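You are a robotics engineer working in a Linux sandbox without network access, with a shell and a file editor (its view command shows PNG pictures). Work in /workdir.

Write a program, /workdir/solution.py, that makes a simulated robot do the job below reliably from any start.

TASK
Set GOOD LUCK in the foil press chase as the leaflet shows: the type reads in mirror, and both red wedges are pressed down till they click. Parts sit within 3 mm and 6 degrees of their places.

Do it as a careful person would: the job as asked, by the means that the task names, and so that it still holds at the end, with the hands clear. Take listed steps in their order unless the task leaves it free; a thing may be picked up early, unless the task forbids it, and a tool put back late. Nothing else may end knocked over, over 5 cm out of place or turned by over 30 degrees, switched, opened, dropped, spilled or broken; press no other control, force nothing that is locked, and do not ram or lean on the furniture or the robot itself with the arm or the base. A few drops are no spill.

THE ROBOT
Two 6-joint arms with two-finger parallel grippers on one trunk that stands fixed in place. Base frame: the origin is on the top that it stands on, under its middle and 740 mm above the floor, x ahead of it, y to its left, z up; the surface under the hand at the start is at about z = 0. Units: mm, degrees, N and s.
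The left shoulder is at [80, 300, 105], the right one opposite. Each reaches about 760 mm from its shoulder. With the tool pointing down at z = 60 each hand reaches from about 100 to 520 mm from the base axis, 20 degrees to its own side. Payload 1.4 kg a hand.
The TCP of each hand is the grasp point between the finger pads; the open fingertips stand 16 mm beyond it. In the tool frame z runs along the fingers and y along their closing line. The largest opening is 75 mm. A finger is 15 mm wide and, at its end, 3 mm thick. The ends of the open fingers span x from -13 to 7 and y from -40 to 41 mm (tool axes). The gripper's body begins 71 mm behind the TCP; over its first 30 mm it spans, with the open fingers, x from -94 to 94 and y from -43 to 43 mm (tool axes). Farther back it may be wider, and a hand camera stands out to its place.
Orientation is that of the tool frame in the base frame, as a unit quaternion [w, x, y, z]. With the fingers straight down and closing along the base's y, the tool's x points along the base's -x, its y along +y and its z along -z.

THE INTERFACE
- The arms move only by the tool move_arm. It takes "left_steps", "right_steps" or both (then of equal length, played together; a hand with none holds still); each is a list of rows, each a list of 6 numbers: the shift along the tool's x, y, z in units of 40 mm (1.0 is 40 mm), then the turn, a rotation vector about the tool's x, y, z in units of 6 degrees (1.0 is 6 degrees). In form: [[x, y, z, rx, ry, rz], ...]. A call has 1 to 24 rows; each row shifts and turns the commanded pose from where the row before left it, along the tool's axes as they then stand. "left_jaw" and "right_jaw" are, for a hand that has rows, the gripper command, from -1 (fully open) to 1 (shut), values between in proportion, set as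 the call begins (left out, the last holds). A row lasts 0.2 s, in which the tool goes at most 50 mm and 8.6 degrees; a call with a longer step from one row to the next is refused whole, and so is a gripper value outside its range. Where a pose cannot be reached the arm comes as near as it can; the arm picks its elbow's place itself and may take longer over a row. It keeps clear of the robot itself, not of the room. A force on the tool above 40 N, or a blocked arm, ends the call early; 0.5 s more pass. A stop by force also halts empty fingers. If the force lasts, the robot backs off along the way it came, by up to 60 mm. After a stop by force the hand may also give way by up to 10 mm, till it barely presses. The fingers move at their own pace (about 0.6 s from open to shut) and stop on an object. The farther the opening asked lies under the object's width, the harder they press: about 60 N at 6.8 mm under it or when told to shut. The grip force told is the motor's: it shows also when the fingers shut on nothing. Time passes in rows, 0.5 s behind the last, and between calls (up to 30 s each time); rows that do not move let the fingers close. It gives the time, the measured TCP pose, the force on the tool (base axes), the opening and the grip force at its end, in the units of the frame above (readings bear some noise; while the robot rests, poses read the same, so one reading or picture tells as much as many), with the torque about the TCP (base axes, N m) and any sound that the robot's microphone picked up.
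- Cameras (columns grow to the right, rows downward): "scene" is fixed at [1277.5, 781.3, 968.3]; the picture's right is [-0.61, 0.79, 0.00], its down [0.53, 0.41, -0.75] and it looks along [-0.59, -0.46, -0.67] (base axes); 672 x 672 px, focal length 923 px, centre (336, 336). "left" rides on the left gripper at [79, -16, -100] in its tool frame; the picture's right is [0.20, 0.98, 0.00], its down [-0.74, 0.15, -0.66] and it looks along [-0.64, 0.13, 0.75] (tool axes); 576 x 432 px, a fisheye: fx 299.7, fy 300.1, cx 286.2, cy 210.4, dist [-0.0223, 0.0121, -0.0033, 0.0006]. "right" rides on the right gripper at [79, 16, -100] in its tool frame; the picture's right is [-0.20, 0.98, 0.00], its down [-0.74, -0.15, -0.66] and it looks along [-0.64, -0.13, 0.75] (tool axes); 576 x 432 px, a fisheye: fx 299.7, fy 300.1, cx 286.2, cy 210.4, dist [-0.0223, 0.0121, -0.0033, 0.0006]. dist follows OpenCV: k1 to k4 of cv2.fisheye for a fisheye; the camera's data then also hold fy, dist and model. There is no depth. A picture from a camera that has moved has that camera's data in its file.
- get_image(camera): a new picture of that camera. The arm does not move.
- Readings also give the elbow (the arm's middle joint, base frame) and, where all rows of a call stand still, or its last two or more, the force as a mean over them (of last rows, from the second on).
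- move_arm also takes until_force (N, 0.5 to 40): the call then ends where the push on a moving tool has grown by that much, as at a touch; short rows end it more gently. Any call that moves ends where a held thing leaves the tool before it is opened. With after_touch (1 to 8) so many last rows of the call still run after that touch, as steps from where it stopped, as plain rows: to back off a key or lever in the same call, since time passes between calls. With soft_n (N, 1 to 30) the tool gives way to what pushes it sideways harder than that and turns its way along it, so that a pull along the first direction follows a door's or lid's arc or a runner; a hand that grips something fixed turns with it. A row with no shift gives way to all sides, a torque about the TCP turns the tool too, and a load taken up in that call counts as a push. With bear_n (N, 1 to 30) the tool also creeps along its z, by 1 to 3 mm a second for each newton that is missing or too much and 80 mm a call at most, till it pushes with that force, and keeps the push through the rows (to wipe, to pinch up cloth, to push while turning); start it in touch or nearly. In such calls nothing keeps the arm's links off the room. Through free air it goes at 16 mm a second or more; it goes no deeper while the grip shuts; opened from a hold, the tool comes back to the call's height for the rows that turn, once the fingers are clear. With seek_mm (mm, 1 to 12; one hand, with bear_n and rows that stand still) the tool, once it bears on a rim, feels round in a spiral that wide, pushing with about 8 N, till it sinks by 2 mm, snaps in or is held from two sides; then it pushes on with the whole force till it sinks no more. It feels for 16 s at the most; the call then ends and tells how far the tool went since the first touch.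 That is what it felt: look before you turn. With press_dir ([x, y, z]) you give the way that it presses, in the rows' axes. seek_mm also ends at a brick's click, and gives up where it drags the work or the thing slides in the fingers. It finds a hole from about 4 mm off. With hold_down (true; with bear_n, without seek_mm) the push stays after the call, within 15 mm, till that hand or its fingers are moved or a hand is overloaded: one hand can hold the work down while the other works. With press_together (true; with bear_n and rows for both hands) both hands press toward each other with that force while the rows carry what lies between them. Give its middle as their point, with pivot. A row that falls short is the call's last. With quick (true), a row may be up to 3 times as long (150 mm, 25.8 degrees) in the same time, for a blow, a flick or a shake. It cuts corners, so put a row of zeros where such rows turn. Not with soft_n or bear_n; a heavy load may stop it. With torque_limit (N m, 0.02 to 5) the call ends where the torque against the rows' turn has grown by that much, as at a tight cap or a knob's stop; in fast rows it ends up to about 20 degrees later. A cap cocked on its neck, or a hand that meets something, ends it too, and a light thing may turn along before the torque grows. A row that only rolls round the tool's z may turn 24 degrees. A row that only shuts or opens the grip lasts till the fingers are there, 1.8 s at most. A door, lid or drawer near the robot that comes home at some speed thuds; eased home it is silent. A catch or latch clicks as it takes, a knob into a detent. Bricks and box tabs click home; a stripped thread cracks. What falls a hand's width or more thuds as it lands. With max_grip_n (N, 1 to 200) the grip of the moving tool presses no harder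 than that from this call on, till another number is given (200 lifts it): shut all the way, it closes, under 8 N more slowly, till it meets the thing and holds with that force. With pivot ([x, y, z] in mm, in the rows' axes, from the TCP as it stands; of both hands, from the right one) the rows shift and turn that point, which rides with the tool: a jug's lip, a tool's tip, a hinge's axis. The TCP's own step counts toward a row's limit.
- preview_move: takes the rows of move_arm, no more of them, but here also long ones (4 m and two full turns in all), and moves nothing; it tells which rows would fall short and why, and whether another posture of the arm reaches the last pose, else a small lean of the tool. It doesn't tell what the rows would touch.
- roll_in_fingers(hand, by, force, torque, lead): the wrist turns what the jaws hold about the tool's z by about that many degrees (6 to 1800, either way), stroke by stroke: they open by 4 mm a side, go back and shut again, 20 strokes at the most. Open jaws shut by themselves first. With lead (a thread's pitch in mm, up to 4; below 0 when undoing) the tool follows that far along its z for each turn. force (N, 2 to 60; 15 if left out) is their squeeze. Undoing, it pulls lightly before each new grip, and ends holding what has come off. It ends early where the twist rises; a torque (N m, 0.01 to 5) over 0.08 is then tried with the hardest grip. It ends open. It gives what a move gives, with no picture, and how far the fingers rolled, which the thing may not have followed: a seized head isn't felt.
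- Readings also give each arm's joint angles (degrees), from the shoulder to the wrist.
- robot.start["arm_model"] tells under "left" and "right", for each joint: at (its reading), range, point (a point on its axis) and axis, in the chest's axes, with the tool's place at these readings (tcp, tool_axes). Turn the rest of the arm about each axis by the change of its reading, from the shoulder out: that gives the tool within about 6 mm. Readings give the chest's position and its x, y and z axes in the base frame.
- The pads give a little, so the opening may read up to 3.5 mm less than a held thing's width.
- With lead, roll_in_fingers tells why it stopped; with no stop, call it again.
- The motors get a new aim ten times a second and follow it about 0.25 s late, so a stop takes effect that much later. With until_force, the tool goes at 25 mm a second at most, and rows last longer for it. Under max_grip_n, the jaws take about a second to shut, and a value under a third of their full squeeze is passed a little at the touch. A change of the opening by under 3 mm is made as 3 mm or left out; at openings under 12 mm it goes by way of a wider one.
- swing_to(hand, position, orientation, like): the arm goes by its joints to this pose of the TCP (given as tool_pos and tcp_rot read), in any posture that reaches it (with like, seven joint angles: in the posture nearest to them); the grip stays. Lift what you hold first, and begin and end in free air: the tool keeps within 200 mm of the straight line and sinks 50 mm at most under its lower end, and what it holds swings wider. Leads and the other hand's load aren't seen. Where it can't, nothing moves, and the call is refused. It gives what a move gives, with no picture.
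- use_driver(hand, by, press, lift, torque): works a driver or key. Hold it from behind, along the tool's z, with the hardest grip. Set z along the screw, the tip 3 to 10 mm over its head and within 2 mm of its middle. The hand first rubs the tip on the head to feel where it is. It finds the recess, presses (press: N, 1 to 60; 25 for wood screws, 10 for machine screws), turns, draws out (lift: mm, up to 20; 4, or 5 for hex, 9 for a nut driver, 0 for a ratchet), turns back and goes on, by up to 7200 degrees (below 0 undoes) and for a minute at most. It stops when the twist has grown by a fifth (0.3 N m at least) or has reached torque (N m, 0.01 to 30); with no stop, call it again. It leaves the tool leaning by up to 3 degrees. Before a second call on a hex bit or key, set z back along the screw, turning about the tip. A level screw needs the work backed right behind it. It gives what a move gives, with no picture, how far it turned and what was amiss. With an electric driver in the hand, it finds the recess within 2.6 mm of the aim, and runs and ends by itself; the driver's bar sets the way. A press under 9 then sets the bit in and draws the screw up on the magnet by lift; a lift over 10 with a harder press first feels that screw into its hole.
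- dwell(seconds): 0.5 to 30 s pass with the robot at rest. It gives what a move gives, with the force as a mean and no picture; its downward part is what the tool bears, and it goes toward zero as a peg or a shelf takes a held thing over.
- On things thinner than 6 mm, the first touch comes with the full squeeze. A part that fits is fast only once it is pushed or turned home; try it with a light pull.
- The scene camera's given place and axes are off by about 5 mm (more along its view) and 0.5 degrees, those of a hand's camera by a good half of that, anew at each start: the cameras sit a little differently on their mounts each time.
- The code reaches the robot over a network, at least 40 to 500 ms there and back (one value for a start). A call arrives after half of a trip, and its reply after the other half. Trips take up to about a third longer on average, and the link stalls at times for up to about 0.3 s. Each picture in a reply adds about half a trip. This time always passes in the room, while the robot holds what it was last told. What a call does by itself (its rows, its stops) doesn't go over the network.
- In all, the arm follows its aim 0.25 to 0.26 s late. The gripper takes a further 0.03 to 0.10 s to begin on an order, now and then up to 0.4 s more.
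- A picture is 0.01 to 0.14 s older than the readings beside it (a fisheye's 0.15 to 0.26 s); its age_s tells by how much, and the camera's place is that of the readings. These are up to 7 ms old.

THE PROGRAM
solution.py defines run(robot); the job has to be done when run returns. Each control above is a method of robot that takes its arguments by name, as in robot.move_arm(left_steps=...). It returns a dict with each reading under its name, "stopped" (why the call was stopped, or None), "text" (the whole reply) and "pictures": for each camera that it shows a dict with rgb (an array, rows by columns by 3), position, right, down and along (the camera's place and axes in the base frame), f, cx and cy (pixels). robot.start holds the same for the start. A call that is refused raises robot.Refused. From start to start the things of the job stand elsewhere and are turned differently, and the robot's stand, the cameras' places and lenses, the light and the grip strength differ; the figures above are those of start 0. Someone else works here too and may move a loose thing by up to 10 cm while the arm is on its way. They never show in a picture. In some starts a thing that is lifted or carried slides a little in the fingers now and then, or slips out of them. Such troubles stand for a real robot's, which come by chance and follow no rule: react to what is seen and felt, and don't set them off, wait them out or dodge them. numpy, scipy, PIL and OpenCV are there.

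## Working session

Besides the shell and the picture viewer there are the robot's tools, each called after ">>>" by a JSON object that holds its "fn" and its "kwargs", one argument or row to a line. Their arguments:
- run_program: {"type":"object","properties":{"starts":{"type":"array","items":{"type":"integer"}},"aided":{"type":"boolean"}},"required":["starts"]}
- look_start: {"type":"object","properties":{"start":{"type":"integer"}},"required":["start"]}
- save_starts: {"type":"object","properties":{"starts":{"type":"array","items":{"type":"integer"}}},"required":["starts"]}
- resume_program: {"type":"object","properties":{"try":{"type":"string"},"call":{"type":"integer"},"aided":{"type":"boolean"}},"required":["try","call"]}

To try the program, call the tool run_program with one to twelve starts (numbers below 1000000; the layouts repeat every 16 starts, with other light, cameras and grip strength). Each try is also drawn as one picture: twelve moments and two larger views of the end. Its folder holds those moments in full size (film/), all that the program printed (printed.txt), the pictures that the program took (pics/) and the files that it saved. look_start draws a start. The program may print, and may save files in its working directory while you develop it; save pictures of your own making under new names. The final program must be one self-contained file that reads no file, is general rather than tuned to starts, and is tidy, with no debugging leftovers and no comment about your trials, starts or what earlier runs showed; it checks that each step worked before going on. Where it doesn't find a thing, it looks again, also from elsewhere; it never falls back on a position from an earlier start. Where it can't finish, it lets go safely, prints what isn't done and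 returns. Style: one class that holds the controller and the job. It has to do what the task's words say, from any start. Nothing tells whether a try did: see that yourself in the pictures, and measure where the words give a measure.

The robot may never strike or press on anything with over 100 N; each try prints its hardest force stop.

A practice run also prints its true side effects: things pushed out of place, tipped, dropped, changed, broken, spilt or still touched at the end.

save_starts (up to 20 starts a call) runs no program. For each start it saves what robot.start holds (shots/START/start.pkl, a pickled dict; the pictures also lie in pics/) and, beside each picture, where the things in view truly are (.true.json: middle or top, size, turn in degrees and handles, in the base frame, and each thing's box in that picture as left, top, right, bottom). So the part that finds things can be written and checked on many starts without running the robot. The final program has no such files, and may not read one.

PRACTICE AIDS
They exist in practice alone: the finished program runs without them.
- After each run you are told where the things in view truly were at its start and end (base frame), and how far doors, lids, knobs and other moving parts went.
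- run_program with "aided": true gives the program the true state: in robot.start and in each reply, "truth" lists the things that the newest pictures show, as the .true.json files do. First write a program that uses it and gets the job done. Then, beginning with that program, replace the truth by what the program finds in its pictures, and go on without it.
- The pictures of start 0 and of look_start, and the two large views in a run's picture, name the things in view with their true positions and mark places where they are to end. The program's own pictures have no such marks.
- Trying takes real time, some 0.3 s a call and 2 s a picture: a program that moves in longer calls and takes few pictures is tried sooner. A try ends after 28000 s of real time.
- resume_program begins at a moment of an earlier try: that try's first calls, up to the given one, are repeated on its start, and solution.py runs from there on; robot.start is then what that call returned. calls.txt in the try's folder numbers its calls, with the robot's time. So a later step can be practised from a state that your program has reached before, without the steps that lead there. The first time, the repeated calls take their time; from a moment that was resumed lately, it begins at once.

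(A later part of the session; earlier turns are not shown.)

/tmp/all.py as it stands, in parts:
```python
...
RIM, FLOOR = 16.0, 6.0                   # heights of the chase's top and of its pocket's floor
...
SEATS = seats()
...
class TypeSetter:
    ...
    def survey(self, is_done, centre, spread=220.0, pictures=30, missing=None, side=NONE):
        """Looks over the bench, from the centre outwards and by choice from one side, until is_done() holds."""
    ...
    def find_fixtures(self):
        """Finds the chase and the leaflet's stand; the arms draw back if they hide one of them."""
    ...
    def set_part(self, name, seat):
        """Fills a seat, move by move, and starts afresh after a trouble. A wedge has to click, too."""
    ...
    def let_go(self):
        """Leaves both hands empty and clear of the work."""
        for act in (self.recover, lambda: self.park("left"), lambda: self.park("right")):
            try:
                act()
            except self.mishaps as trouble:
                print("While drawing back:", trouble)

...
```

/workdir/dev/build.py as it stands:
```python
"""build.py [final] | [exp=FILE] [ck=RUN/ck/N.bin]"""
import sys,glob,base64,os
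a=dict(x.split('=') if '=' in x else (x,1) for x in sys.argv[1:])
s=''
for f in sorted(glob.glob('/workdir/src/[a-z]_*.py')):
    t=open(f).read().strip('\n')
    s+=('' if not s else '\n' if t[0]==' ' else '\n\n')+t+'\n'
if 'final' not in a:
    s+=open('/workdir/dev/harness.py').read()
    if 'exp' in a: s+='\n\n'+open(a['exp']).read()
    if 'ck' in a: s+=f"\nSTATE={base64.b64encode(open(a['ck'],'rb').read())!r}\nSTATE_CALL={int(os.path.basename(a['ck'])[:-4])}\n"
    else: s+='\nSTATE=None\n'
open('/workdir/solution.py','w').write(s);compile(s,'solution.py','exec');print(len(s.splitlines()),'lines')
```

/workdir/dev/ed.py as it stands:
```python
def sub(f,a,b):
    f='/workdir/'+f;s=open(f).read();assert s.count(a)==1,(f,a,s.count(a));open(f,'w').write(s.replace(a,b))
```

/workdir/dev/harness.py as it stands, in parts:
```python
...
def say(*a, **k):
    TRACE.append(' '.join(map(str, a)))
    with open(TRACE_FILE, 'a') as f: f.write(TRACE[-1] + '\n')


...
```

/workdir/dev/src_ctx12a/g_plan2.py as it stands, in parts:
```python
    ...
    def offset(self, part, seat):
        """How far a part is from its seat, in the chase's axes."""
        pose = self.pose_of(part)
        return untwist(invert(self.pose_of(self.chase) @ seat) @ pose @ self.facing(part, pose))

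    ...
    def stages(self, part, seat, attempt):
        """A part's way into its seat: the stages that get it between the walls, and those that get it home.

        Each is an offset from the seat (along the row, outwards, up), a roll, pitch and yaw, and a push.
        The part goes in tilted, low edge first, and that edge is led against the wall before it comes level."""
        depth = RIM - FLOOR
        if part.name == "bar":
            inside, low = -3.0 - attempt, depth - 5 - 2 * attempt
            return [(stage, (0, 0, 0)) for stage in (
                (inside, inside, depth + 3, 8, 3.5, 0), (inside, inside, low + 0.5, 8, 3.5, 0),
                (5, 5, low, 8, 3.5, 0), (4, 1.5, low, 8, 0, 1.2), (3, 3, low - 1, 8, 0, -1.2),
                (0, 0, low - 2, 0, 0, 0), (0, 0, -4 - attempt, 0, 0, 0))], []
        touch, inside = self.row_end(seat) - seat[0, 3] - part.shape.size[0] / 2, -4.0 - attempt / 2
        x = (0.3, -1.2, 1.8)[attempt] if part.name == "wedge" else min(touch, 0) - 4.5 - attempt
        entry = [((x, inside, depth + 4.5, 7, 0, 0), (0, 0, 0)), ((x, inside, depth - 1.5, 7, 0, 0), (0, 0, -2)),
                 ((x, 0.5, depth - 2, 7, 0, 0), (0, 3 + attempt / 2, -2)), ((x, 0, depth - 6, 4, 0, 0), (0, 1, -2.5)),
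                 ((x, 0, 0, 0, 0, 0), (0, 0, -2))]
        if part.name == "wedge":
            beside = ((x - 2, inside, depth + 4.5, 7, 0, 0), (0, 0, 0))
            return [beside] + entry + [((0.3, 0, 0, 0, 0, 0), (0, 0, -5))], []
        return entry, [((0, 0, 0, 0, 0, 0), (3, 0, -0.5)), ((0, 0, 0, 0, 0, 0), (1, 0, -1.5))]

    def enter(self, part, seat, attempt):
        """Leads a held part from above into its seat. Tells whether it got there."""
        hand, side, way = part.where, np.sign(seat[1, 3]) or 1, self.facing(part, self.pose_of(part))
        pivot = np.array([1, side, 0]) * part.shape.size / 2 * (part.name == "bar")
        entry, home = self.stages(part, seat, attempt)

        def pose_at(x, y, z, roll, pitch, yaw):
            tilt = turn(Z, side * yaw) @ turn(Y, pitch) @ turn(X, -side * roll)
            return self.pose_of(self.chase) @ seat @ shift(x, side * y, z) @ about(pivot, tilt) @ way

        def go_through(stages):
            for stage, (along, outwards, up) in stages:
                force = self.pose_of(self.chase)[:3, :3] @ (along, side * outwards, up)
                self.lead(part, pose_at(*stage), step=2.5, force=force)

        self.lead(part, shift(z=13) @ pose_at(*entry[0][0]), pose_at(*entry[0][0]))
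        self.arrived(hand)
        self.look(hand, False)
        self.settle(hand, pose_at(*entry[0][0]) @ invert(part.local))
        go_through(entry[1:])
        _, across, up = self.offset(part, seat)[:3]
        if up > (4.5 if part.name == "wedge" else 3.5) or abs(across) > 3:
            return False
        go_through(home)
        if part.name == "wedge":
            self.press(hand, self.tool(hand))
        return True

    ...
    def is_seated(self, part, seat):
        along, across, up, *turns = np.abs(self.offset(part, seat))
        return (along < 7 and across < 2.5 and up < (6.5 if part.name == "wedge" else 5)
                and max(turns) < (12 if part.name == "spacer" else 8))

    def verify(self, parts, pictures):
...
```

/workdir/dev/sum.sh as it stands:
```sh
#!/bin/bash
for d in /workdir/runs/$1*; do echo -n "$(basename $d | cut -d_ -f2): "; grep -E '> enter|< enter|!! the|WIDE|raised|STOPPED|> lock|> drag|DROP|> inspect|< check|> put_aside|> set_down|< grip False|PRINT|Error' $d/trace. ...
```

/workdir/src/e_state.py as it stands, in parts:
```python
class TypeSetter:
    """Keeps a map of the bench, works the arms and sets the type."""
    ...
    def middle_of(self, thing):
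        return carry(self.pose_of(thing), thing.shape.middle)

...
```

```bash
cd /workdir && cat > /tmp/e3.py <<'EOF'
exec(open('/workdir/dev/ed.py').read())
sub('src/g_plan2.py','''        The part goes in tilted, low edge first, and that edge is led against the wall before it comes level."""
        depth = RIM - FLOOR
        if part.name == "bar":
            inside, low = -3.0 - attempt, depth - 5 - 2 * attempt
            return [(stage, (0, 0, 0)) for stage in (
                (inside, inside, depth + 3, 8, 3.5, 0), (inside, inside, low + 0.5, 8, 3.5, 0),
                (5, 5, low, 8, 3.5, 0), (4, 1.5, low, 8, 0, 1.2), (3, 3, low - 1, 8, 0, -1.2),
                (0, 0, low - 2, 0, 0, 0), (0, 0, -4 - attempt, 0, 0, 0))], []
''','''        The part goes in tilted, low edge first, and that edge is led against the wall before it comes level.
        The bar goes in end by end, and is then pushed to and fro: unless both notches hold it, it rides up or off."""
        depth, level = RIM - FLOOR, (0, 0, 0, 0, 0, 0)
        if part.name == "bar":
            x, inside = (-3, -4.2, -1.8)[attempt], -3 - attempt / 2
            entry = [(stage, (0, 0, 0)) for stage in (
                (x, inside, depth + 3, 8, 5.5, 0), (x, inside, 5, 8, 5.5, 0), (5, 5, 4, 8, 5.5, 0), (4, 3, 1, 4, 5, 0),
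                (4, 1.5, 1, 4, 1, 1.5), (4, 2, 0, 4, 0, -1.5), (3, 0, -1, 0, -1, 1))]
            return entry + [(level, (2, 0, -3)), (level, (-2.5, 0, -1.5))], [(level, (0.5, 0, -2))]
''')
sub('src/g_plan2.py','''        return entry, [((0, 0, 0, 0, 0, 0), (3, 0, -0.5)), ((0, 0, 0, 0, 0, 0), (1, 0, -1.5))]''','''        return entry, [(level, (3, 0, -0.5)), (level, (1, 0, -1.5))]''')
sub('src/g_plan2.py','''        _, across, up = self.offset(part, seat)[:3]
        if up > (4.5 if part.name == "wedge" else 3.5) or abs(across) > 3:
            return False
''','''        along, across, up = self.offset(part, seat)[:3]
        highest = {"bar": 1.8 + 0.6 * attempt, "wedge": 4.5}.get(part.name, 3.5)
        if up > highest or abs(across) > 3 or part.name == "bar" and abs(along) > 5.5:
            return False
''')
sub('src/g_plan2.py','''        along, across, up, *turns = np.abs(self.offset(part, seat))
        return (along < 7 and across < 2.5 and up < (6.5 if part.name == "wedge" else 5)
                and max(turns) < (12 if part.name == "spacer" else 8))
''','''        along, across, up, *turns = np.abs(self.offset(part, seat))
        return (along < (4.2 if part.name == "bar" else 7) and up < {"bar": 2, "wedge": 6.5}.get(part.name, 5)
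                and across < 2.5 and max(turns) < (12 if part.name == "spacer" else 8))
''')
EOF
python /tmp/e3.py
cat > dev/x19.py <<'EOF'
def experiment(J):
    J.find_fixtures()
    J.survey(J.has_all, J.middle_of(J.chase))
    old, state = TypeSetter.is_seated, {'inserts': 0}
    old_insert = TypeSetter.insert
    def insert(J, *a):
        state['inserts'] += 1
        return old_insert(J, *a)
    def is_seated(J, part, seat):
        r = old(J, part, seat); say('IS_SEATED', r, J.offset(part, seat).round(1))
        return r and state['inserts'] > 1
    TypeSetter.is_seated, TypeSetter.insert = is_seated, insert
    J.set_part(*SEATS[0])
    TypeSetter.is_seated = old
    J.let_go()
EOF
python dev/build.py exp=dev/x19.py
```

```text
2458 lines
```

>>> {"fn": "run_program", "kwargs": {
  "starts": [173,102,96,131,109,138,135,176]
}}

```text
start 173: the program ran to its end; ended at 149 s after 98 calls; force stops 0; side effects: none; picture: runs/054_start173/film.png
truly, at the start (base frame, mm): line spacing bar middle [589.0, 315.0, 5.0], turned -9.0 degrees; end spacer middle [309.0, 220.0, 10.0], turned 20.0 degrees; letter g type block middle [514.0, 72.0, 12.0], turned 160.0 degrees; letter o type block middle [449.0, 331.0, 12.0], turned -107.0 degrees; letter o type block middle [471.0, 287.0, 12.0], turned 73.0 degrees; letter d type block middle [230.0, 323.0, 12.0], turned 87.0 degrees; end spacer middle [307.0, 115.0, 10.0], turned 172.0 degrees; letter l type block middle [659.0, 187.0, 12.0], turned 104.0 degrees; letter u type block middle [65.0, 123.0, 12.0], turned -174.0 degrees; letter c type block middle [753.0, 182.0, 12.0], turned 179.0 degrees; letter k type block middle [711.0, 153.0, 12.0], turned 99.0 degrees; locking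 wedge middle [113.0, 43.0, 7.0], turned 131.0 degrees; locking wedge middle [137.0, 183.0, 7.0], turned -154.0 degrees; leaflet middle [440.0, -133.0, 133.0], turned 171.0 degrees; letter t type block middle [230.0, 140.0, 12.0], turned 176.0 degrees; letter e type block middle [610.0, 200.0, 12.0], turned 180.0 degrees
truly, at the end (base frame, mm): line spacing bar middle [450.0, 165.0, 11.0], turned 0.0 degrees; end spacer middle [309.0, 220.0, 10.0], turned 20.0 degrees; letter g type block middle [514.0, 72.0, 12.0], turned 160.0 degrees; letter o type block middle [449.0, 331.0, 12.0], turned -107.0 degrees; letter o type block middle [471.0, 287.0, 12.0], turned 73.0 degrees; letter d type block middle [230.0, 323.0, 12.0], turned 87.0 degrees; end spacer middle [307.0, 115.0, 10.0], turned 172.0 degrees; letter l type block middle [659.0, 187.0, 12.0], turned 104.0 degrees; letter u type block middle [65.0, 123.0, 12.0], turned -174.0 degrees; letter c type block middle [753.0, 182.0, 12.0], turned 179.0 degrees; letter k type block middle [711.0, 153.0, 12.0], turned 99.0 degrees; locking wedge middle [113.0, 43.0, 7.0], turned 131.0 degrees; locking wedge middle [137.0, 183.0, 7.0], turned -154.0 degrees; letter t type block middle [230.0, 140.0, 12.0], turned 176.0 degrees; leaflet middle [440.0, -133.0, 133.0], turned 171.0 degrees; leaflet middle [450.0, -571.0, 133.0], turned 0.0 degrees
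Trouble with the bar: it was not seen in its seat.

start 102: the program ran to its end; ended at 200 s after 108 calls; force stops 0; side effects: none; picture: runs/054_start102/film.png
truly, at the start (base frame, mm): line spacing bar middle [126.0, -69.0, 5.0], turned 91.0 degrees; end spacer middle [373.0, -320.0, 10.0], turned -36.0 degrees; letter g type block middle [330.0, -336.0, 12.0], turned 103.0 degrees; letter o type block middle [300.0, 166.0, 12.0], turned -97.0 degrees; letter o type block middle [217.0, -102.0, 12.0], turned -66.0 degrees; letter d type block middle [261.0, -463.0, 12.0], turned 83.0 degrees; letter l type block middle [391.0, -147.0, 12.0], turned -136.0 degrees; letter u type block middle [442.0, -254.0, 12.0], turned -41.0 degrees; letter c type block middle [138.0, 68.0, 12.0], turned 83.0 degrees; letter k type block middle [204.0, -37.0, 12.0], turned 148.0 degrees; locking wedge middle [426.0, -374.0, 7.0], turned 112.0 degrees; locking wedge middle [199.0, -548.0, 7.0], turned 119.0 degrees; letter t type block middle [310.0, -420.0, 12.0], turned -94.0 degrees; leaflet middle [611.0, -250.0, 133.0], turned -78.0 degrees; letter e type block middle [250.0, -40.0, 12.0], turned -90.0 degrees
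truly, at the end (base frame, mm): line spacing bar middle [285.0, -200.0, 11.0], turned -90.0 degrees; end spacer middle [373.0, -320.0, 10.0], turned -36.0 degrees; letter g type block middle [330.0, -336.0, 12.0], turned 103.0 degrees; letter o type block middle [300.0, 166.0, 12.0], turned -97.0 degrees; letter o type block middle [217.0, -102.0, 12.0], turned -66.0 degrees; letter d type block middle [261.0, -463.0, 12.0], turned 83.0 degrees; end spacer middle [142.0, -241.0, 10.0], turned -102.0 degrees; letter l type block middle [391.0, -147.0, 12.0], turned -136.0 degrees; letter u type block middle [442.0, -254.0, 12.0], turned -41.0 degrees; letter c type block middle [138.0, 68.0, 12.0], turned 83.0 degrees; letter k type block middle [204.0, -37.0, 12.0], turned 148.0 degrees; locking wedge middle [426.0, -374.0, 7.0], turned 112.0 degrees; locking wedge middle [199.0, -548.0, 7.0], turned 119.0 degrees; letter t type block middle [310.0, -420.0, 12.0], turned -94.0 degrees; letter e type block middle [250.0, -40.0, 12.0], turned -90.0 degrees; leaflet middle [611.0, -250.0, 133.0], turned -78.0 degrees
Trouble with the bar: it was not seen in its seat.

start 96: the program ran to its end; ended at 208 s after 137 calls; force stops 0; side effects: none; picture: runs/054_start96/film.png
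truly, at the start (base frame, mm): line spacing bar middle [796.0, 248.0, 5.0], turned -29.0 degrees; end spacer middle [299.0, 209.0, 10.0], turned 18.0 degrees; letter g type block middle [501.0, 42.0, 12.0], turned -46.0 degrees; letter o type block middle [703.0, 166.0, 12.0], turned -119.0 degrees; letter o type block middle [338.0, -5.0, 12.0], turned -145.0 degrees; letter d type block middle [445.0, 78.0, 12.0], turned 150.0 degrees; end spacer middle [220.0, 56.0, 10.0], turned 100.0 degrees; letter l type block middle [490.0, 345.0, 12.0], turned -11.0 degrees; letter u type block middle [105.0, 79.0, 12.0], turned 27.0 degrees; letter c type block middle [551.0, 95.0, 12.0], turned -80.0 degrees; letter k type block middle [652.0, 7.0, 12.0], turned -165.0 degrees; locking wedge middle [175.0, 189.0, 7.0], turned -71.0 degrees; locking wedge middle [350.0, 264.0, 7.0], turned 55.0 degrees; leaflet middle [479.0, -148.0, 133.0], turned 180.0 degrees; letter t type block middle [230.0, 140.0, 12.0], turned 176.0 degrees; letter e type block middle [610.0, 200.0, 12.0], turned 180.0 degrees
truly, at the end (base frame, mm): line spacing bar middle [450.0, 165.0, 11.0], turned 0.0 degrees; end spacer middle [299.0, 209.0, 10.0], turned 18.0 degrees; letter g type block middle [501.0, 42.0, 12.0], turned -46.0 degrees; letter o type block middle [703.0, 166.0, 12.0], turned -119.0 degrees; letter o type block middle [338.0, -5.0, 12.0], turned -145.0 degrees; letter d type block middle [445.0, 78.0, 12.0], turned 150.0 degrees; end spacer middle [220.0, 56.0, 10.0], turned 100.0 degrees; letter l type block middle [490.0, 345.0, 12.0], turned -11.0 degrees; letter u type block middle [105.0, 79.0, 12.0], turned 27.0 degrees; letter c type block middle [551.0,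 95.0, 12.0], turned -80.0 degrees; letter k type block middle [652.0, 7.0, 12.0], turned -165.0 degrees; locking wedge middle [175.0, 189.0, 7.0], turned -71.0 degrees; locking wedge middle [350.0, 264.0, 7.0], turned 55.0 degrees; letter t type block middle [230.0, 140.0, 12.0], turned 176.0 degrees; leaflet middle [479.0, -148.0, 133.0], turned 180.0 degrees; leaflet middle [450.0, -571.0, 133.0], turned 0.0 degrees
Trouble with the bar: it was not seen in its seat.

start 131: the program ran to its end; ended at 162 s after 95 calls; force stops 0; side effects: none; picture: runs/054_start131/film.png
truly, at the start (base frame, mm): line spacing bar middle [204.0, 118.0, 5.0], turned -29.0 degrees; end spacer middle [449.0, -510.0, 10.0], turned 30.0 degrees; letter g type block middle [308.0, -87.0, 12.0], turned 57.0 degrees; letter o type block middle [112.0, -30.0, 12.0], turned -150.0 degrees; letter o type block middle [466.0, -347.0, 12.0], turned -165.0 degrees; letter d type block middle [619.0, -521.0, 12.0], turned -119.0 degrees; end spacer middle [460.0, -158.0, 10.0], turned -2.0 degrees; letter l type block middle [162.0, -111.0, 12.0], turned 34.0 degrees; letter u type block middle [555.0, -245.0, 12.0], turned -148.0 degrees; letter c type block middle [497.0, -187.0, 12.0], turned -74.0 degrees; letter k type block middle [352.0, -57.0, 12.0], turned 169.0 degrees; locking wedge middle [707.0, -346.0, 7.0], turned 90.0 degrees; locking wedge middle [473.0, -560.0, 7.0], turned -27.0 degrees; letter t type block middle [516.0, -361.0, 12.0], turned -49.0 degrees; leaflet middle [513.0, 58.0, 133.0], turned -49.0 degrees; letter e type block middle [205.0, -134.0, 12.0], turned -45.0 degrees
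truly, at the end (base frame, mm): line spacing bar middle [343.0, -223.0, 11.0], turned -45.0 degrees; letter g type block middle [308.0, -87.0, 12.0], turned 57.0 degrees; letter o type block middle [112.0, -30.0, 12.0], turned -150.0 degrees; letter o type block middle [466.0, -347.0, 12.0], turned -165.0 degrees; end spacer middle [460.0, -158.0, 10.0], turned -2.0 degrees; letter l type block middle [162.0, -111.0, 12.0], turned 34.0 degrees; letter u type block middle [555.0, -245.0, 12.0], turned -148.0 degrees; letter c type block middle [497.0, -187.0, 12.0], turned -74.0 degrees; letter k type block middle [352.0, -57.0, 12.0], turned 169.0 degrees; locking wedge middle [707.0, -346.0, 7.0], turned 90.0 degrees; letter e type block middle [205.0, -134.0, 12.0], turned -45.0 degrees; letter t type block middle [516.0, -361.0, 12.0], turned -49.0 degrees; leaflet middle [513.0, 58.0, 133.0], turned -49.0 degrees
Trouble with the bar: it was not seen in its seat.

start 109: the program ran to its end; ended at 159 s after 104 calls; force stops 0; side effects: none; picture: runs/054_start109/film.png
truly, at the start (base frame, mm): line spacing bar middle [589.0, 315.0, 5.0], turned -9.0 degrees; end spacer middle [309.0, 220.0, 10.0], turned 20.0 degrees; letter g type block middle [514.0, 72.0, 12.0], turned 160.0 degrees; letter o type block middle [449.0, 331.0, 12.0], turned -107.0 degrees; letter o type block middle [471.0, 287.0, 12.0], turned 73.0 degrees; letter d type block middle [230.0, 323.0, 12.0], turned 87.0 degrees; end spacer middle [307.0, 115.0, 10.0], turned 172.0 degrees; letter l type block middle [659.0, 187.0, 12.0], turned 104.0 degrees; letter u type block middle [65.0, 123.0, 12.0], turned -174.0 degrees; letter c type block middle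 [753.0, 182.0, 12.0], turned 179.0 degrees; letter k type block middle [711.0, 153.0, 12.0], turned 99.0 degrees; locking wedge middle [113.0, 43.0, 7.0], turned 131.0 degrees; locking wedge middle [137.0, 183.0, 7.0], turned -154.0 degrees; leaflet middle [440.0, -133.0, 133.0], turned 171.0 degrees; letter t type block middle [230.0, 140.0, 12.0], turned 176.0 degrees; letter e type block middle [610.0, 200.0, 12.0], turned 180.0 degrees
truly, at the end (base frame, mm): line spacing bar middle [450.0, 165.0, 11.0], turned 0.0 degrees; end spacer middle [309.0, 220.0, 10.0], turned 20.0 degrees; letter g type block middle [514.0, 72.0, 12.0], turned 160.0 degrees; letter o type block middle [449.0, 331.0, 12.0], turned -107.0 degrees; letter o type block middle [471.0, 287.0, 12.0], turned 73.0 degrees; letter d type block middle [230.0, 323.0, 12.0], turned 87.0 degrees; end spacer middle [307.0, 115.0, 10.0], turned 172.0 degrees; letter l type block middle [659.0, 187.0, 12.0], turned 104.0 degrees; letter u type block middle [65.0, 123.0, 12.0], turned -174.0 degrees; letter c type block middle [753.0, 182.0, 12.0], turned 179.0 degrees; letter k type block middle [711.0, 153.0, 12.0], turned 99.0 degrees; locking wedge middle [113.0, 43.0, 7.0], turned 131.0 degrees; locking wedge middle [137.0, 183.0, 7.0], turned -154.0 degrees; letter t type block middle [230.0, 140.0, 12.0], turned 176.0 degrees; leaflet middle [440.0, -133.0, 133.0], turned 171.0 degrees; leaflet middle [450.0, -571.0, 133.0], turned 0.0 degrees
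Trouble with the bar: it was not seen in its seat.

start 138: the program ran to its end; ended at 177 s after 121 calls; force stops 0; side effects: none; picture: runs/054_start138/film.png
truly, at the start (base frame, mm): line spacing bar middle [154.0, 209.0, 5.0], turned 66.0 degrees; end spacer middle [235.0, -243.0, 10.0], turned -150.0 degrees; letter g type block middle [462.0, -47.0, 12.0], turned -24.0 degrees; letter o type block middle [378.0, -13.0, 12.0], turned -111.0 degrees; letter o type block middle [306.0, -333.0, 12.0], turned -131.0 degrees; letter d type block middle [81.0, -58.0, 12.0], turned 113.0 degrees; end spacer middle [410.0, -297.0, 10.0], turned -148.0 degrees; letter l type block middle [425.0, -1.0, 12.0], turned 88.0 degrees; letter u type block middle [369.0, -130.0, 12.0], turned -48.0 degrees; letter c type block middle [405.0, 118.0, 12.0], turned 6.0 degrees; letter k type block middle [189.0, 1.0, 12.0], turned -166.0 degrees; locking wedge middle [240.0, -133.0, 7.0], turned 167.0 degrees; locking wedge middle [194.0, -194.0, 7.0], turned 21.0 degrees; letter t type block middle [310.0, -220.0, 12.0], turned -94.0 degrees; letter e type block middle [250.0, 160.0, 12.0], turned -90.0 degrees; leaflet middle [610.0, 50.0, 133.0], turned -86.0 degrees
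truly, at the end (base frame, mm): line spacing bar middle [285.0, 0.0, 11.0], turned 90.0 degrees; end spacer middle [235.0, -243.0, 10.0], turned -150.0 degrees; letter g type block middle [462.0, -47.0, 12.0], turned -24.0 degrees; letter o type block middle [378.0, -13.0, 12.0], turned -111.0 degrees; letter o type block middle [306.0, -333.0, 12.0], turned -131.0 degrees; letter d type block middle [81.0, -58.0, 12.0], turned 113.0 degrees; end spacer middle [410.0, -297.0, 10.0], turned -148.0 degrees; letter l type block middle [425.0, -1.0, 12.0], turned 88.0 degrees; letter u type block middle [369.0, -130.0, 12.0], turned -48.0 degrees; letter c type block middle [405.0, 118.0, 12.0], turned 6.0 degrees; letter k type block middle [189.0, 1.0, 12.0], turned -166.0 degrees; locking wedge middle [240.0, -133.0, 7.0], turned 167.0 degrees; locking wedge middle [194.0, -194.0, 7.0], turned 21.0 degrees; letter t type block middle [310.0, -220.0, 12.0], turned -94.0 degrees; leaflet middle [610.0, 50.0, 133.0], turned -86.0 degrees
Trouble with the bar: it was not seen in its seat.

start 135: the program ran to its end; ended at 158 s after 86 calls; force stops 0; side effects: none; picture: runs/054_start135/film.png
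truly, at the start (base frame, mm): line spacing bar middle [424.0, 496.0, 5.0], turned -135.0 degrees; end spacer middle [414.0, -17.0, 10.0], turned 5.0 degrees; letter g type block middle [154.0, 171.0, 12.0], turned -42.0 degrees; letter o type block middle [412.0, 124.0, 12.0], turned -165.0 degrees; letter d type block middle [335.0, -30.0, 12.0], turned -80.0 degrees; end spacer middle [243.0, -208.0, 10.0], turned 147.0 degrees; letter l type block middle [418.0, 245.0, 12.0], turned 2.0 degrees; letter u type block middle [165.0, -199.0, 12.0], turned 5.0 degrees; letter c type block middle [361.0, 242.0, 12.0], turned 175.0 degrees; letter k type block middle [284.0, 392.0, 12.0], turned 56.0 degrees; locking wedge middle [423.0, 58.0, 7.0], turned 58.0 degrees; locking wedge middle [408.0, 191.0, 7.0], turned 66.0 degrees; letter e type block middle [250.0, 260.0, 12.0], turned -90.0 degrees; letter t type block middle [310.0, -120.0, 12.0], turned -94.0 degrees; leaflet middle [572.0, 133.0, 133.0], turned -93.0 degrees
truly, at the end (base frame, mm): line spacing bar middle [285.0, 100.0, 11.0], turned 90.0 degrees; end spacer middle [414.0, -17.0, 10.0], turned 5.0 degrees; letter g type block middle [154.0, 171.0, 12.0], turned -42.0 degrees; letter o type block middle [412.0, 124.0, 12.0], turned -165.0 degrees; letter o type block middle [185.0, -278.0, 12.0], turned 119.0 degrees; letter d type block middle [335.0, -30.0, 12.0], turned -80.0 degrees; end spacer middle [243.0, -208.0, 10.0], turned 147.0 degrees; letter l type block middle [418.0, 245.0, 12.0], turned 2.0 degrees; letter u type block middle [165.0, -199.0, 12.0], turned 5.0 degrees; letter c type block middle [361.0, 242.0, 12.0], turned 175.0 degrees; letter k type block middle [284.0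, 392.0, 12.0], turned 56.0 degrees; locking wedge middle [423.0, 58.0, 7.0], turned 58.0 degrees; locking wedge middle [408.0, 191.0, 7.0], turned 66.0 degrees; letter e type block middle [250.0, 260.0, 12.0], turned -90.0 degrees; letter t type block middle [310.0, -120.0, 12.0], turned -94.0 degrees; leaflet middle [572.0, 133.0, 133.0], turned -93.0 degrees
Trouble with the bar: it was not seen in its seat.

start 176: the program ran to its end; ended at 229 s after 147 calls; force stops 0; side effects: none; picture: runs/054_start176/film.png
truly, at the start (base frame, mm): line spacing bar middle [796.0, 248.0, 5.0], turned -29.0 degrees; end spacer middle [299.0, 209.0, 10.0], turned 18.0 degrees; letter g type block middle [501.0, 42.0, 12.0], turned -46.0 degrees; letter o type block middle [703.0, 166.0, 12.0], turned -119.0 degrees; letter o type block middle [338.0, -5.0, 12.0], turned -145.0 degrees; letter d type block middle [445.0, 78.0, 12.0], turned 150.0 degrees; end spacer middle [220.0, 56.0, 10.0], turned 100.0 degrees; letter l type block middle [490.0, 345.0, 12.0], turned -11.0 degrees; letter u type block middle [105.0, 79.0, 12.0], turned 27.0 degrees; letter c type block middle [551.0, 95.0, 12.0], turned -80.0 degrees; letter k type block middle [652.0, 7.0, 12.0], turned -165.0 degrees; locking wedge middle [350.0, 264.0, 7.0], turned 55.0 degrees; leaflet middle [479.0, -148.0, 133.0], turned 180.0 degrees; letter t type block middle [230.0, 140.0, 12.0], turned 176.0 degrees; letter e type block middle [610.0, 200.0, 12.0], turned 180.0 degrees; leaflet middle [450.0, -571.0, 133.0], turned 0.0 degrees
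truly, at the end (base frame, mm): line spacing bar middle [450.0, 165.0, 11.0], turned 0.0 degrees; end spacer middle [299.0, 209.0, 10.0], turned 18.0 degrees; letter g type block middle [501.0, 42.0, 12.0], turned -46.0 degrees; letter o type block middle [703.0, 166.0, 12.0], turned -119.0 degrees; letter o type block middle [338.0, -5.0, 12.0], turned -145.0 degrees; letter d type block middle [445.0, 78.0, 12.0], turned 150.0 degrees; end spacer middle [220.0, 56.0, 10.0], turned 100.0 degrees; letter l type block middle [490.0, 345.0, 12.0], turned -11.0 degrees; letter u type block middle [105.0, 79.0, 12.0], turned 27.0 degrees; letter c type block middle [551.0, 95.0, 12.0], turned -80.0 degrees; letter k type block middle [652.0, 7.0, 12.0], turned -165.0 degrees; locking wedge middle [175.0, 189.0, 7.0], turned -71.0 degrees; locking wedge middle [350.0, 264.0, 7.0], turned 55.0 degrees; letter t type block middle [230.0, 140.0, 12.0], turned 176.0 degrees; leaflet middle [479.0, -148.0, 133.0], turned 180.0 degrees; leaflet middle [450.0, -571.0, 133.0], turned 0.0 degrees
Trouble with the bar: it was not seen in its seat.
Trouble with the bar: it lies in the chase where no hand can take it.
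```

```bash
cd /workdir; W=400 dev/sum.sh 054; for d in runs/054*/; do echo $d; grep -B2 -E '< enter' $d/trace.txt | grep stage | sed -E 's/.*at //; s/F.*//' | tr -d '\n' | cut -c1-250; echo; grep IS_SEATED $d/trace.txt | sed 's/IS_SEATED//' | tr -d '\n' | cut -c1-250; echo; done
```

```text
start102:  bar+[75 insert: it was not seen in its seat]PRINT Trouble with the bar: it was not seen in its seat. bar+

start109:  bar+[67 insert: it was not seen in its seat]PRINT Trouble with the bar: it was not seen in its seat. bar+

start131:  bar+[67 insert: it was not seen in its seat]PRINT Trouble with the bar: it was not seen in its seat. bar+

start135:  bar+[56 insert: it was not seen in its seat]PRINT Trouble with the bar: it was not seen in its seat. bar+

start138: (43 nogrip) bar+[89 insert: it was not seen in its seat]PRINT Trouble with the bar: it was not seen in its seat. bar+

start173: (30 nogrip) bar+[70 insert: it was not seen in its seat]PRINT Trouble with the bar: it was not seen in its seat. bar+

start176: (drag)(drag). bar+[112 insert: it was not seen in its seat]PRINT Trouble with the bar: it was not seen in its seat.PRINT Trouble with the bar: it lies in the chase where no hand can take it.(117 nogrip) bar+

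start96: (drag)(drag). bar+[108 insert: it was not seen in its seat]PRINT Trouble with the bar: it was not seen in its seat. bar+

runs/054_start102/
[-3.3 -0.4 -1.5 -0.5  0.7  0.2] [-0.6 -0.9 -1.1 -0.5  0.2  0.1] [-2.7 -0.8 -0.5 -0.5  0.8  0.3] [-0.9 -0.8 -0.2 -0.4  0.2  0.1] 

 True [-0.6 -0.2 -0.1  0.5  0.4  0.1] True [-0.6  0.6 -0.8  3.9 -0.1 -0.1] True [-0.6 -0.2 -0.1  0.1  0.4  0.2] True [ 0.4  0.8 -1.4  4.5  1.   0.3] True [-1.5  0.6 -2.  -3.6  2.8  2.3] True [ 0.1 -0.3  0.2 -1.1  0.2 -0. ] True [ 0.1 -0.3  0.2 -1.1  

runs/054_start109/
[-1.7 -2.4  1.  -0.5  0.1  0.6] [-0.1 -1.3  0.8 -0.3  0.1  0.4] [-1.9 -1.6 -1.1 -0.5  0.1  0. ] [ 0.6 -0.1 -1.2 -0.4 -0.1 -0.1] 

 True [-0.  -0.4 -0.5 -1.7 -0.5 -0.1] True [ 0.   0.3 -0.8  2.1  0.2  0. ] False [ 0.4  1.2 -2.5  1.   0.8  0.5] True [ 0.4 -0.4  0.  -0.3 -0.2  0. ] True [ 0.5  0.7 -1.1  4.3 -0.5 -0.5] True [-1.   0.1 -0.1 -0.  -0.6  0.1] True [-1.   0.1 -0.1 -0.  

runs/054_start131/
[-2.1  0.1 -0.9 -0.1  0.3  0.3] [ 0.6 -0.5 -1.7 -0.3 -0.2  0.1] [-2.1  0.5 -0.5  0.1  0.4  0.1] [ 0.8  0.6 -0.7  0.1  0.1 -0.1] 

 True [ 0.7 -0.1 -0.1 -0.4 -0.2 -0.1] True [-0.2 -0.   0.7  0.1 -0.2 -0. ] True [-0.2  0.   0.2  0.1 -0.1 -0.1] True [-0.2 -0.3 -0.2 -1.6  0.  -0.2] True [ 0.8 -0.3 -0.1 -0.7  0.4 -0.1] True [ 0.8 -0.3 -0.1 -0.7  0.4 -0.1]

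runs/054_start135/
[-0.8  0.2 -1.4 -0.1  0.1  0.1] [ 2.1 -0.3 -1.5 -0.1 -0.4 -0.2] [-1.1 -0.4 -0.5 -0.4  0.4  0. ] [ 1.3 -1.3 -1.2 -0.6 -0.   0. ] 

 True [ 2.1  0.2 -0.3  1.4 -0.1 -0.2] True [ 2.2  0.2 -0.4  1.8 -0.7 -0.3] False [ 2.1  1.7 -2.4  5.9 -0.4 -0.4] False [ 2.2  1.7 -2.9  3.3 -0.6 -0.4] True [ 2.2  0.1 -0.1  0.4 -0.  -0.3] True [ 0.   0.  -0.3  1.4  1.   0.1] True [ 0.   0.  -0.3  1.4

runs/054_start138/
[-0.3 -1.3  0.5 -0.4 -0.1  0.4] [ 1.5 -0.2  0.7 -0.2 -0.7  0.2] [-1.4 -0.1 -1.2 -0.6  0.2  0.1] [ 1.3 -0.3 -1.4 -0.6 -0.4 -0. ] 

 False [-117.7 -150.1   -6.     0.     0.   -24.2] True [ 2.3 -0.4  0.8 -1.8  2.2  0.2] True [ 2.3 -0.2 -0.5 -3.1 -1.2 -0.2] True [ 1.3 -0.5  0.8 -2.3  0.6 -0.2] True [ 1.2 -0.5  0.3 -3.   2.   0.2] True [ 0.6  0.1 -0.4 -0.  -0.2 -0.1] True [ 0.6  0.

runs/054_start173/
[-2.2 -1.5 -1.8 -0.6  0.3  0.2] [-0.3 -0.1 -1.9 -0.4 -0.   0.1] [-1.6 -1.2 -0.  -0.7  0.4 -0.1] [ 0.4  0.   0.3 -0.3 -0.  -0.5] 

 False [-117.4  -87.8   -6.     0.     0.   -11.2] True [ 0.1 -0.1 -0.5 -0.7  0.7  0.1] True [ 0.1  0.2 -0.1 -0.2 -0.  -0. ] False [ 0.2  1.5 -2.5  1.7  0.   0.1] True [ 0.2  1.1 -1.   4.8  0.6  0.2] True [ 0.2 -0.2 -0.1 -1.  -0.1  0.2] True [ 0.3  0

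runs/054_start176/
[-1.6 -1.6 -0.3 -0.2  0.4  0.1] [ 0.7 -0.7 -1.2 -0.2  0.1 -0.1] [-1.7 -1.5 -0.6 -0.5  0.4  0.2] [ 0.2 -0.1 -0.6 -0.5  0.2  0. ] 

 True [ 0.8 -0.2 -0.1 -0.5 -0.7 -0.1] True [ 1.1  0.1 -0.2  0.2 -2.6 -0. ] False [  0.2   0.2  -1.  -10.2   0.6   0.6] False [ -0.    0.4  -1.7 -10.5   0.5   0.3] False [  1.6  -2.7   2.4 -16.7   3.5   3.1] True [ 0.5 -0.3  1.5  0.1 -0.5  0. ] True [

runs/054_start96/
[ 0.2 -0.6 -0.7 -0.1 -0.4  0. ] [ 1.7  0.7 -1.  -0.  -0.5 -0.1] [-1.8 -1.2 -0.8 -0.1  0.4  0. ] [-0.2 -0.3 -0.8 -0.  -0.1 -0.1] 

 True [ 1.3 -0.  -0.4 -2.2 -1.8  0.1] True [-1.4  0.3  0.1 -1.6 -1.2 -0.2] False [-0.5  1.7 -2.6  2.8  0.   0.2] True [ 0.5  0.8 -0.9  3.9  0.7  0.2] True [ 0.5 -0.  -0.  -0.1 -0.5  0.3] True [-0.  -0.2 -0.4 -2.  -1.7 -0.2] True [-0.  -0.2 -0.4 -2.  
```

```bash
cd /workdir && cat > /tmp/e4.py <<'EOF'
exec(open('/workdir/dev/ed.py').read())
sub('src/g_plan2.py','''        along, across, up, *turns = np.abs(self.offset(part, seat))
        return (along < (4.2 if part.name == "bar" else 7) and up < {"bar": 2, "wedge": 6.5}.get(part.name, 5)
                and across < 2.5 and max(turns) < (12 if part.name == "spacer" else 8))
''','''        along, across, up, *turns = self.offset(part, seat)
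        return (abs(along) < (4.2 if part.name == "bar" else 7) and abs(across) < 2.5
                and -5.5 < up < {"bar": 2, "wedge": 6.5}.get(part.name, 5)
                and np.abs(turns).max() < (12 if part.name == "spacer" else 8))
''')
EOF
python /tmp/e4.py; df -h /workdir | tail -1; du -sh runs; python - <<'EOF'
import cv2
a=cv2.imread('/workdir/runs/049_start177/pics/516_right.png');b=cv2.imread('/workdir/runs/049_start177/pics/512_right.png')
cv2.imwrite('/workdir/dev/m0.png',cv2.hconcat([b,a]))
EOF
python dev/build.py
```

```text
/dev/vda        252G  8.0G   74G  10% /
6.3G	runs
2442 lines
```

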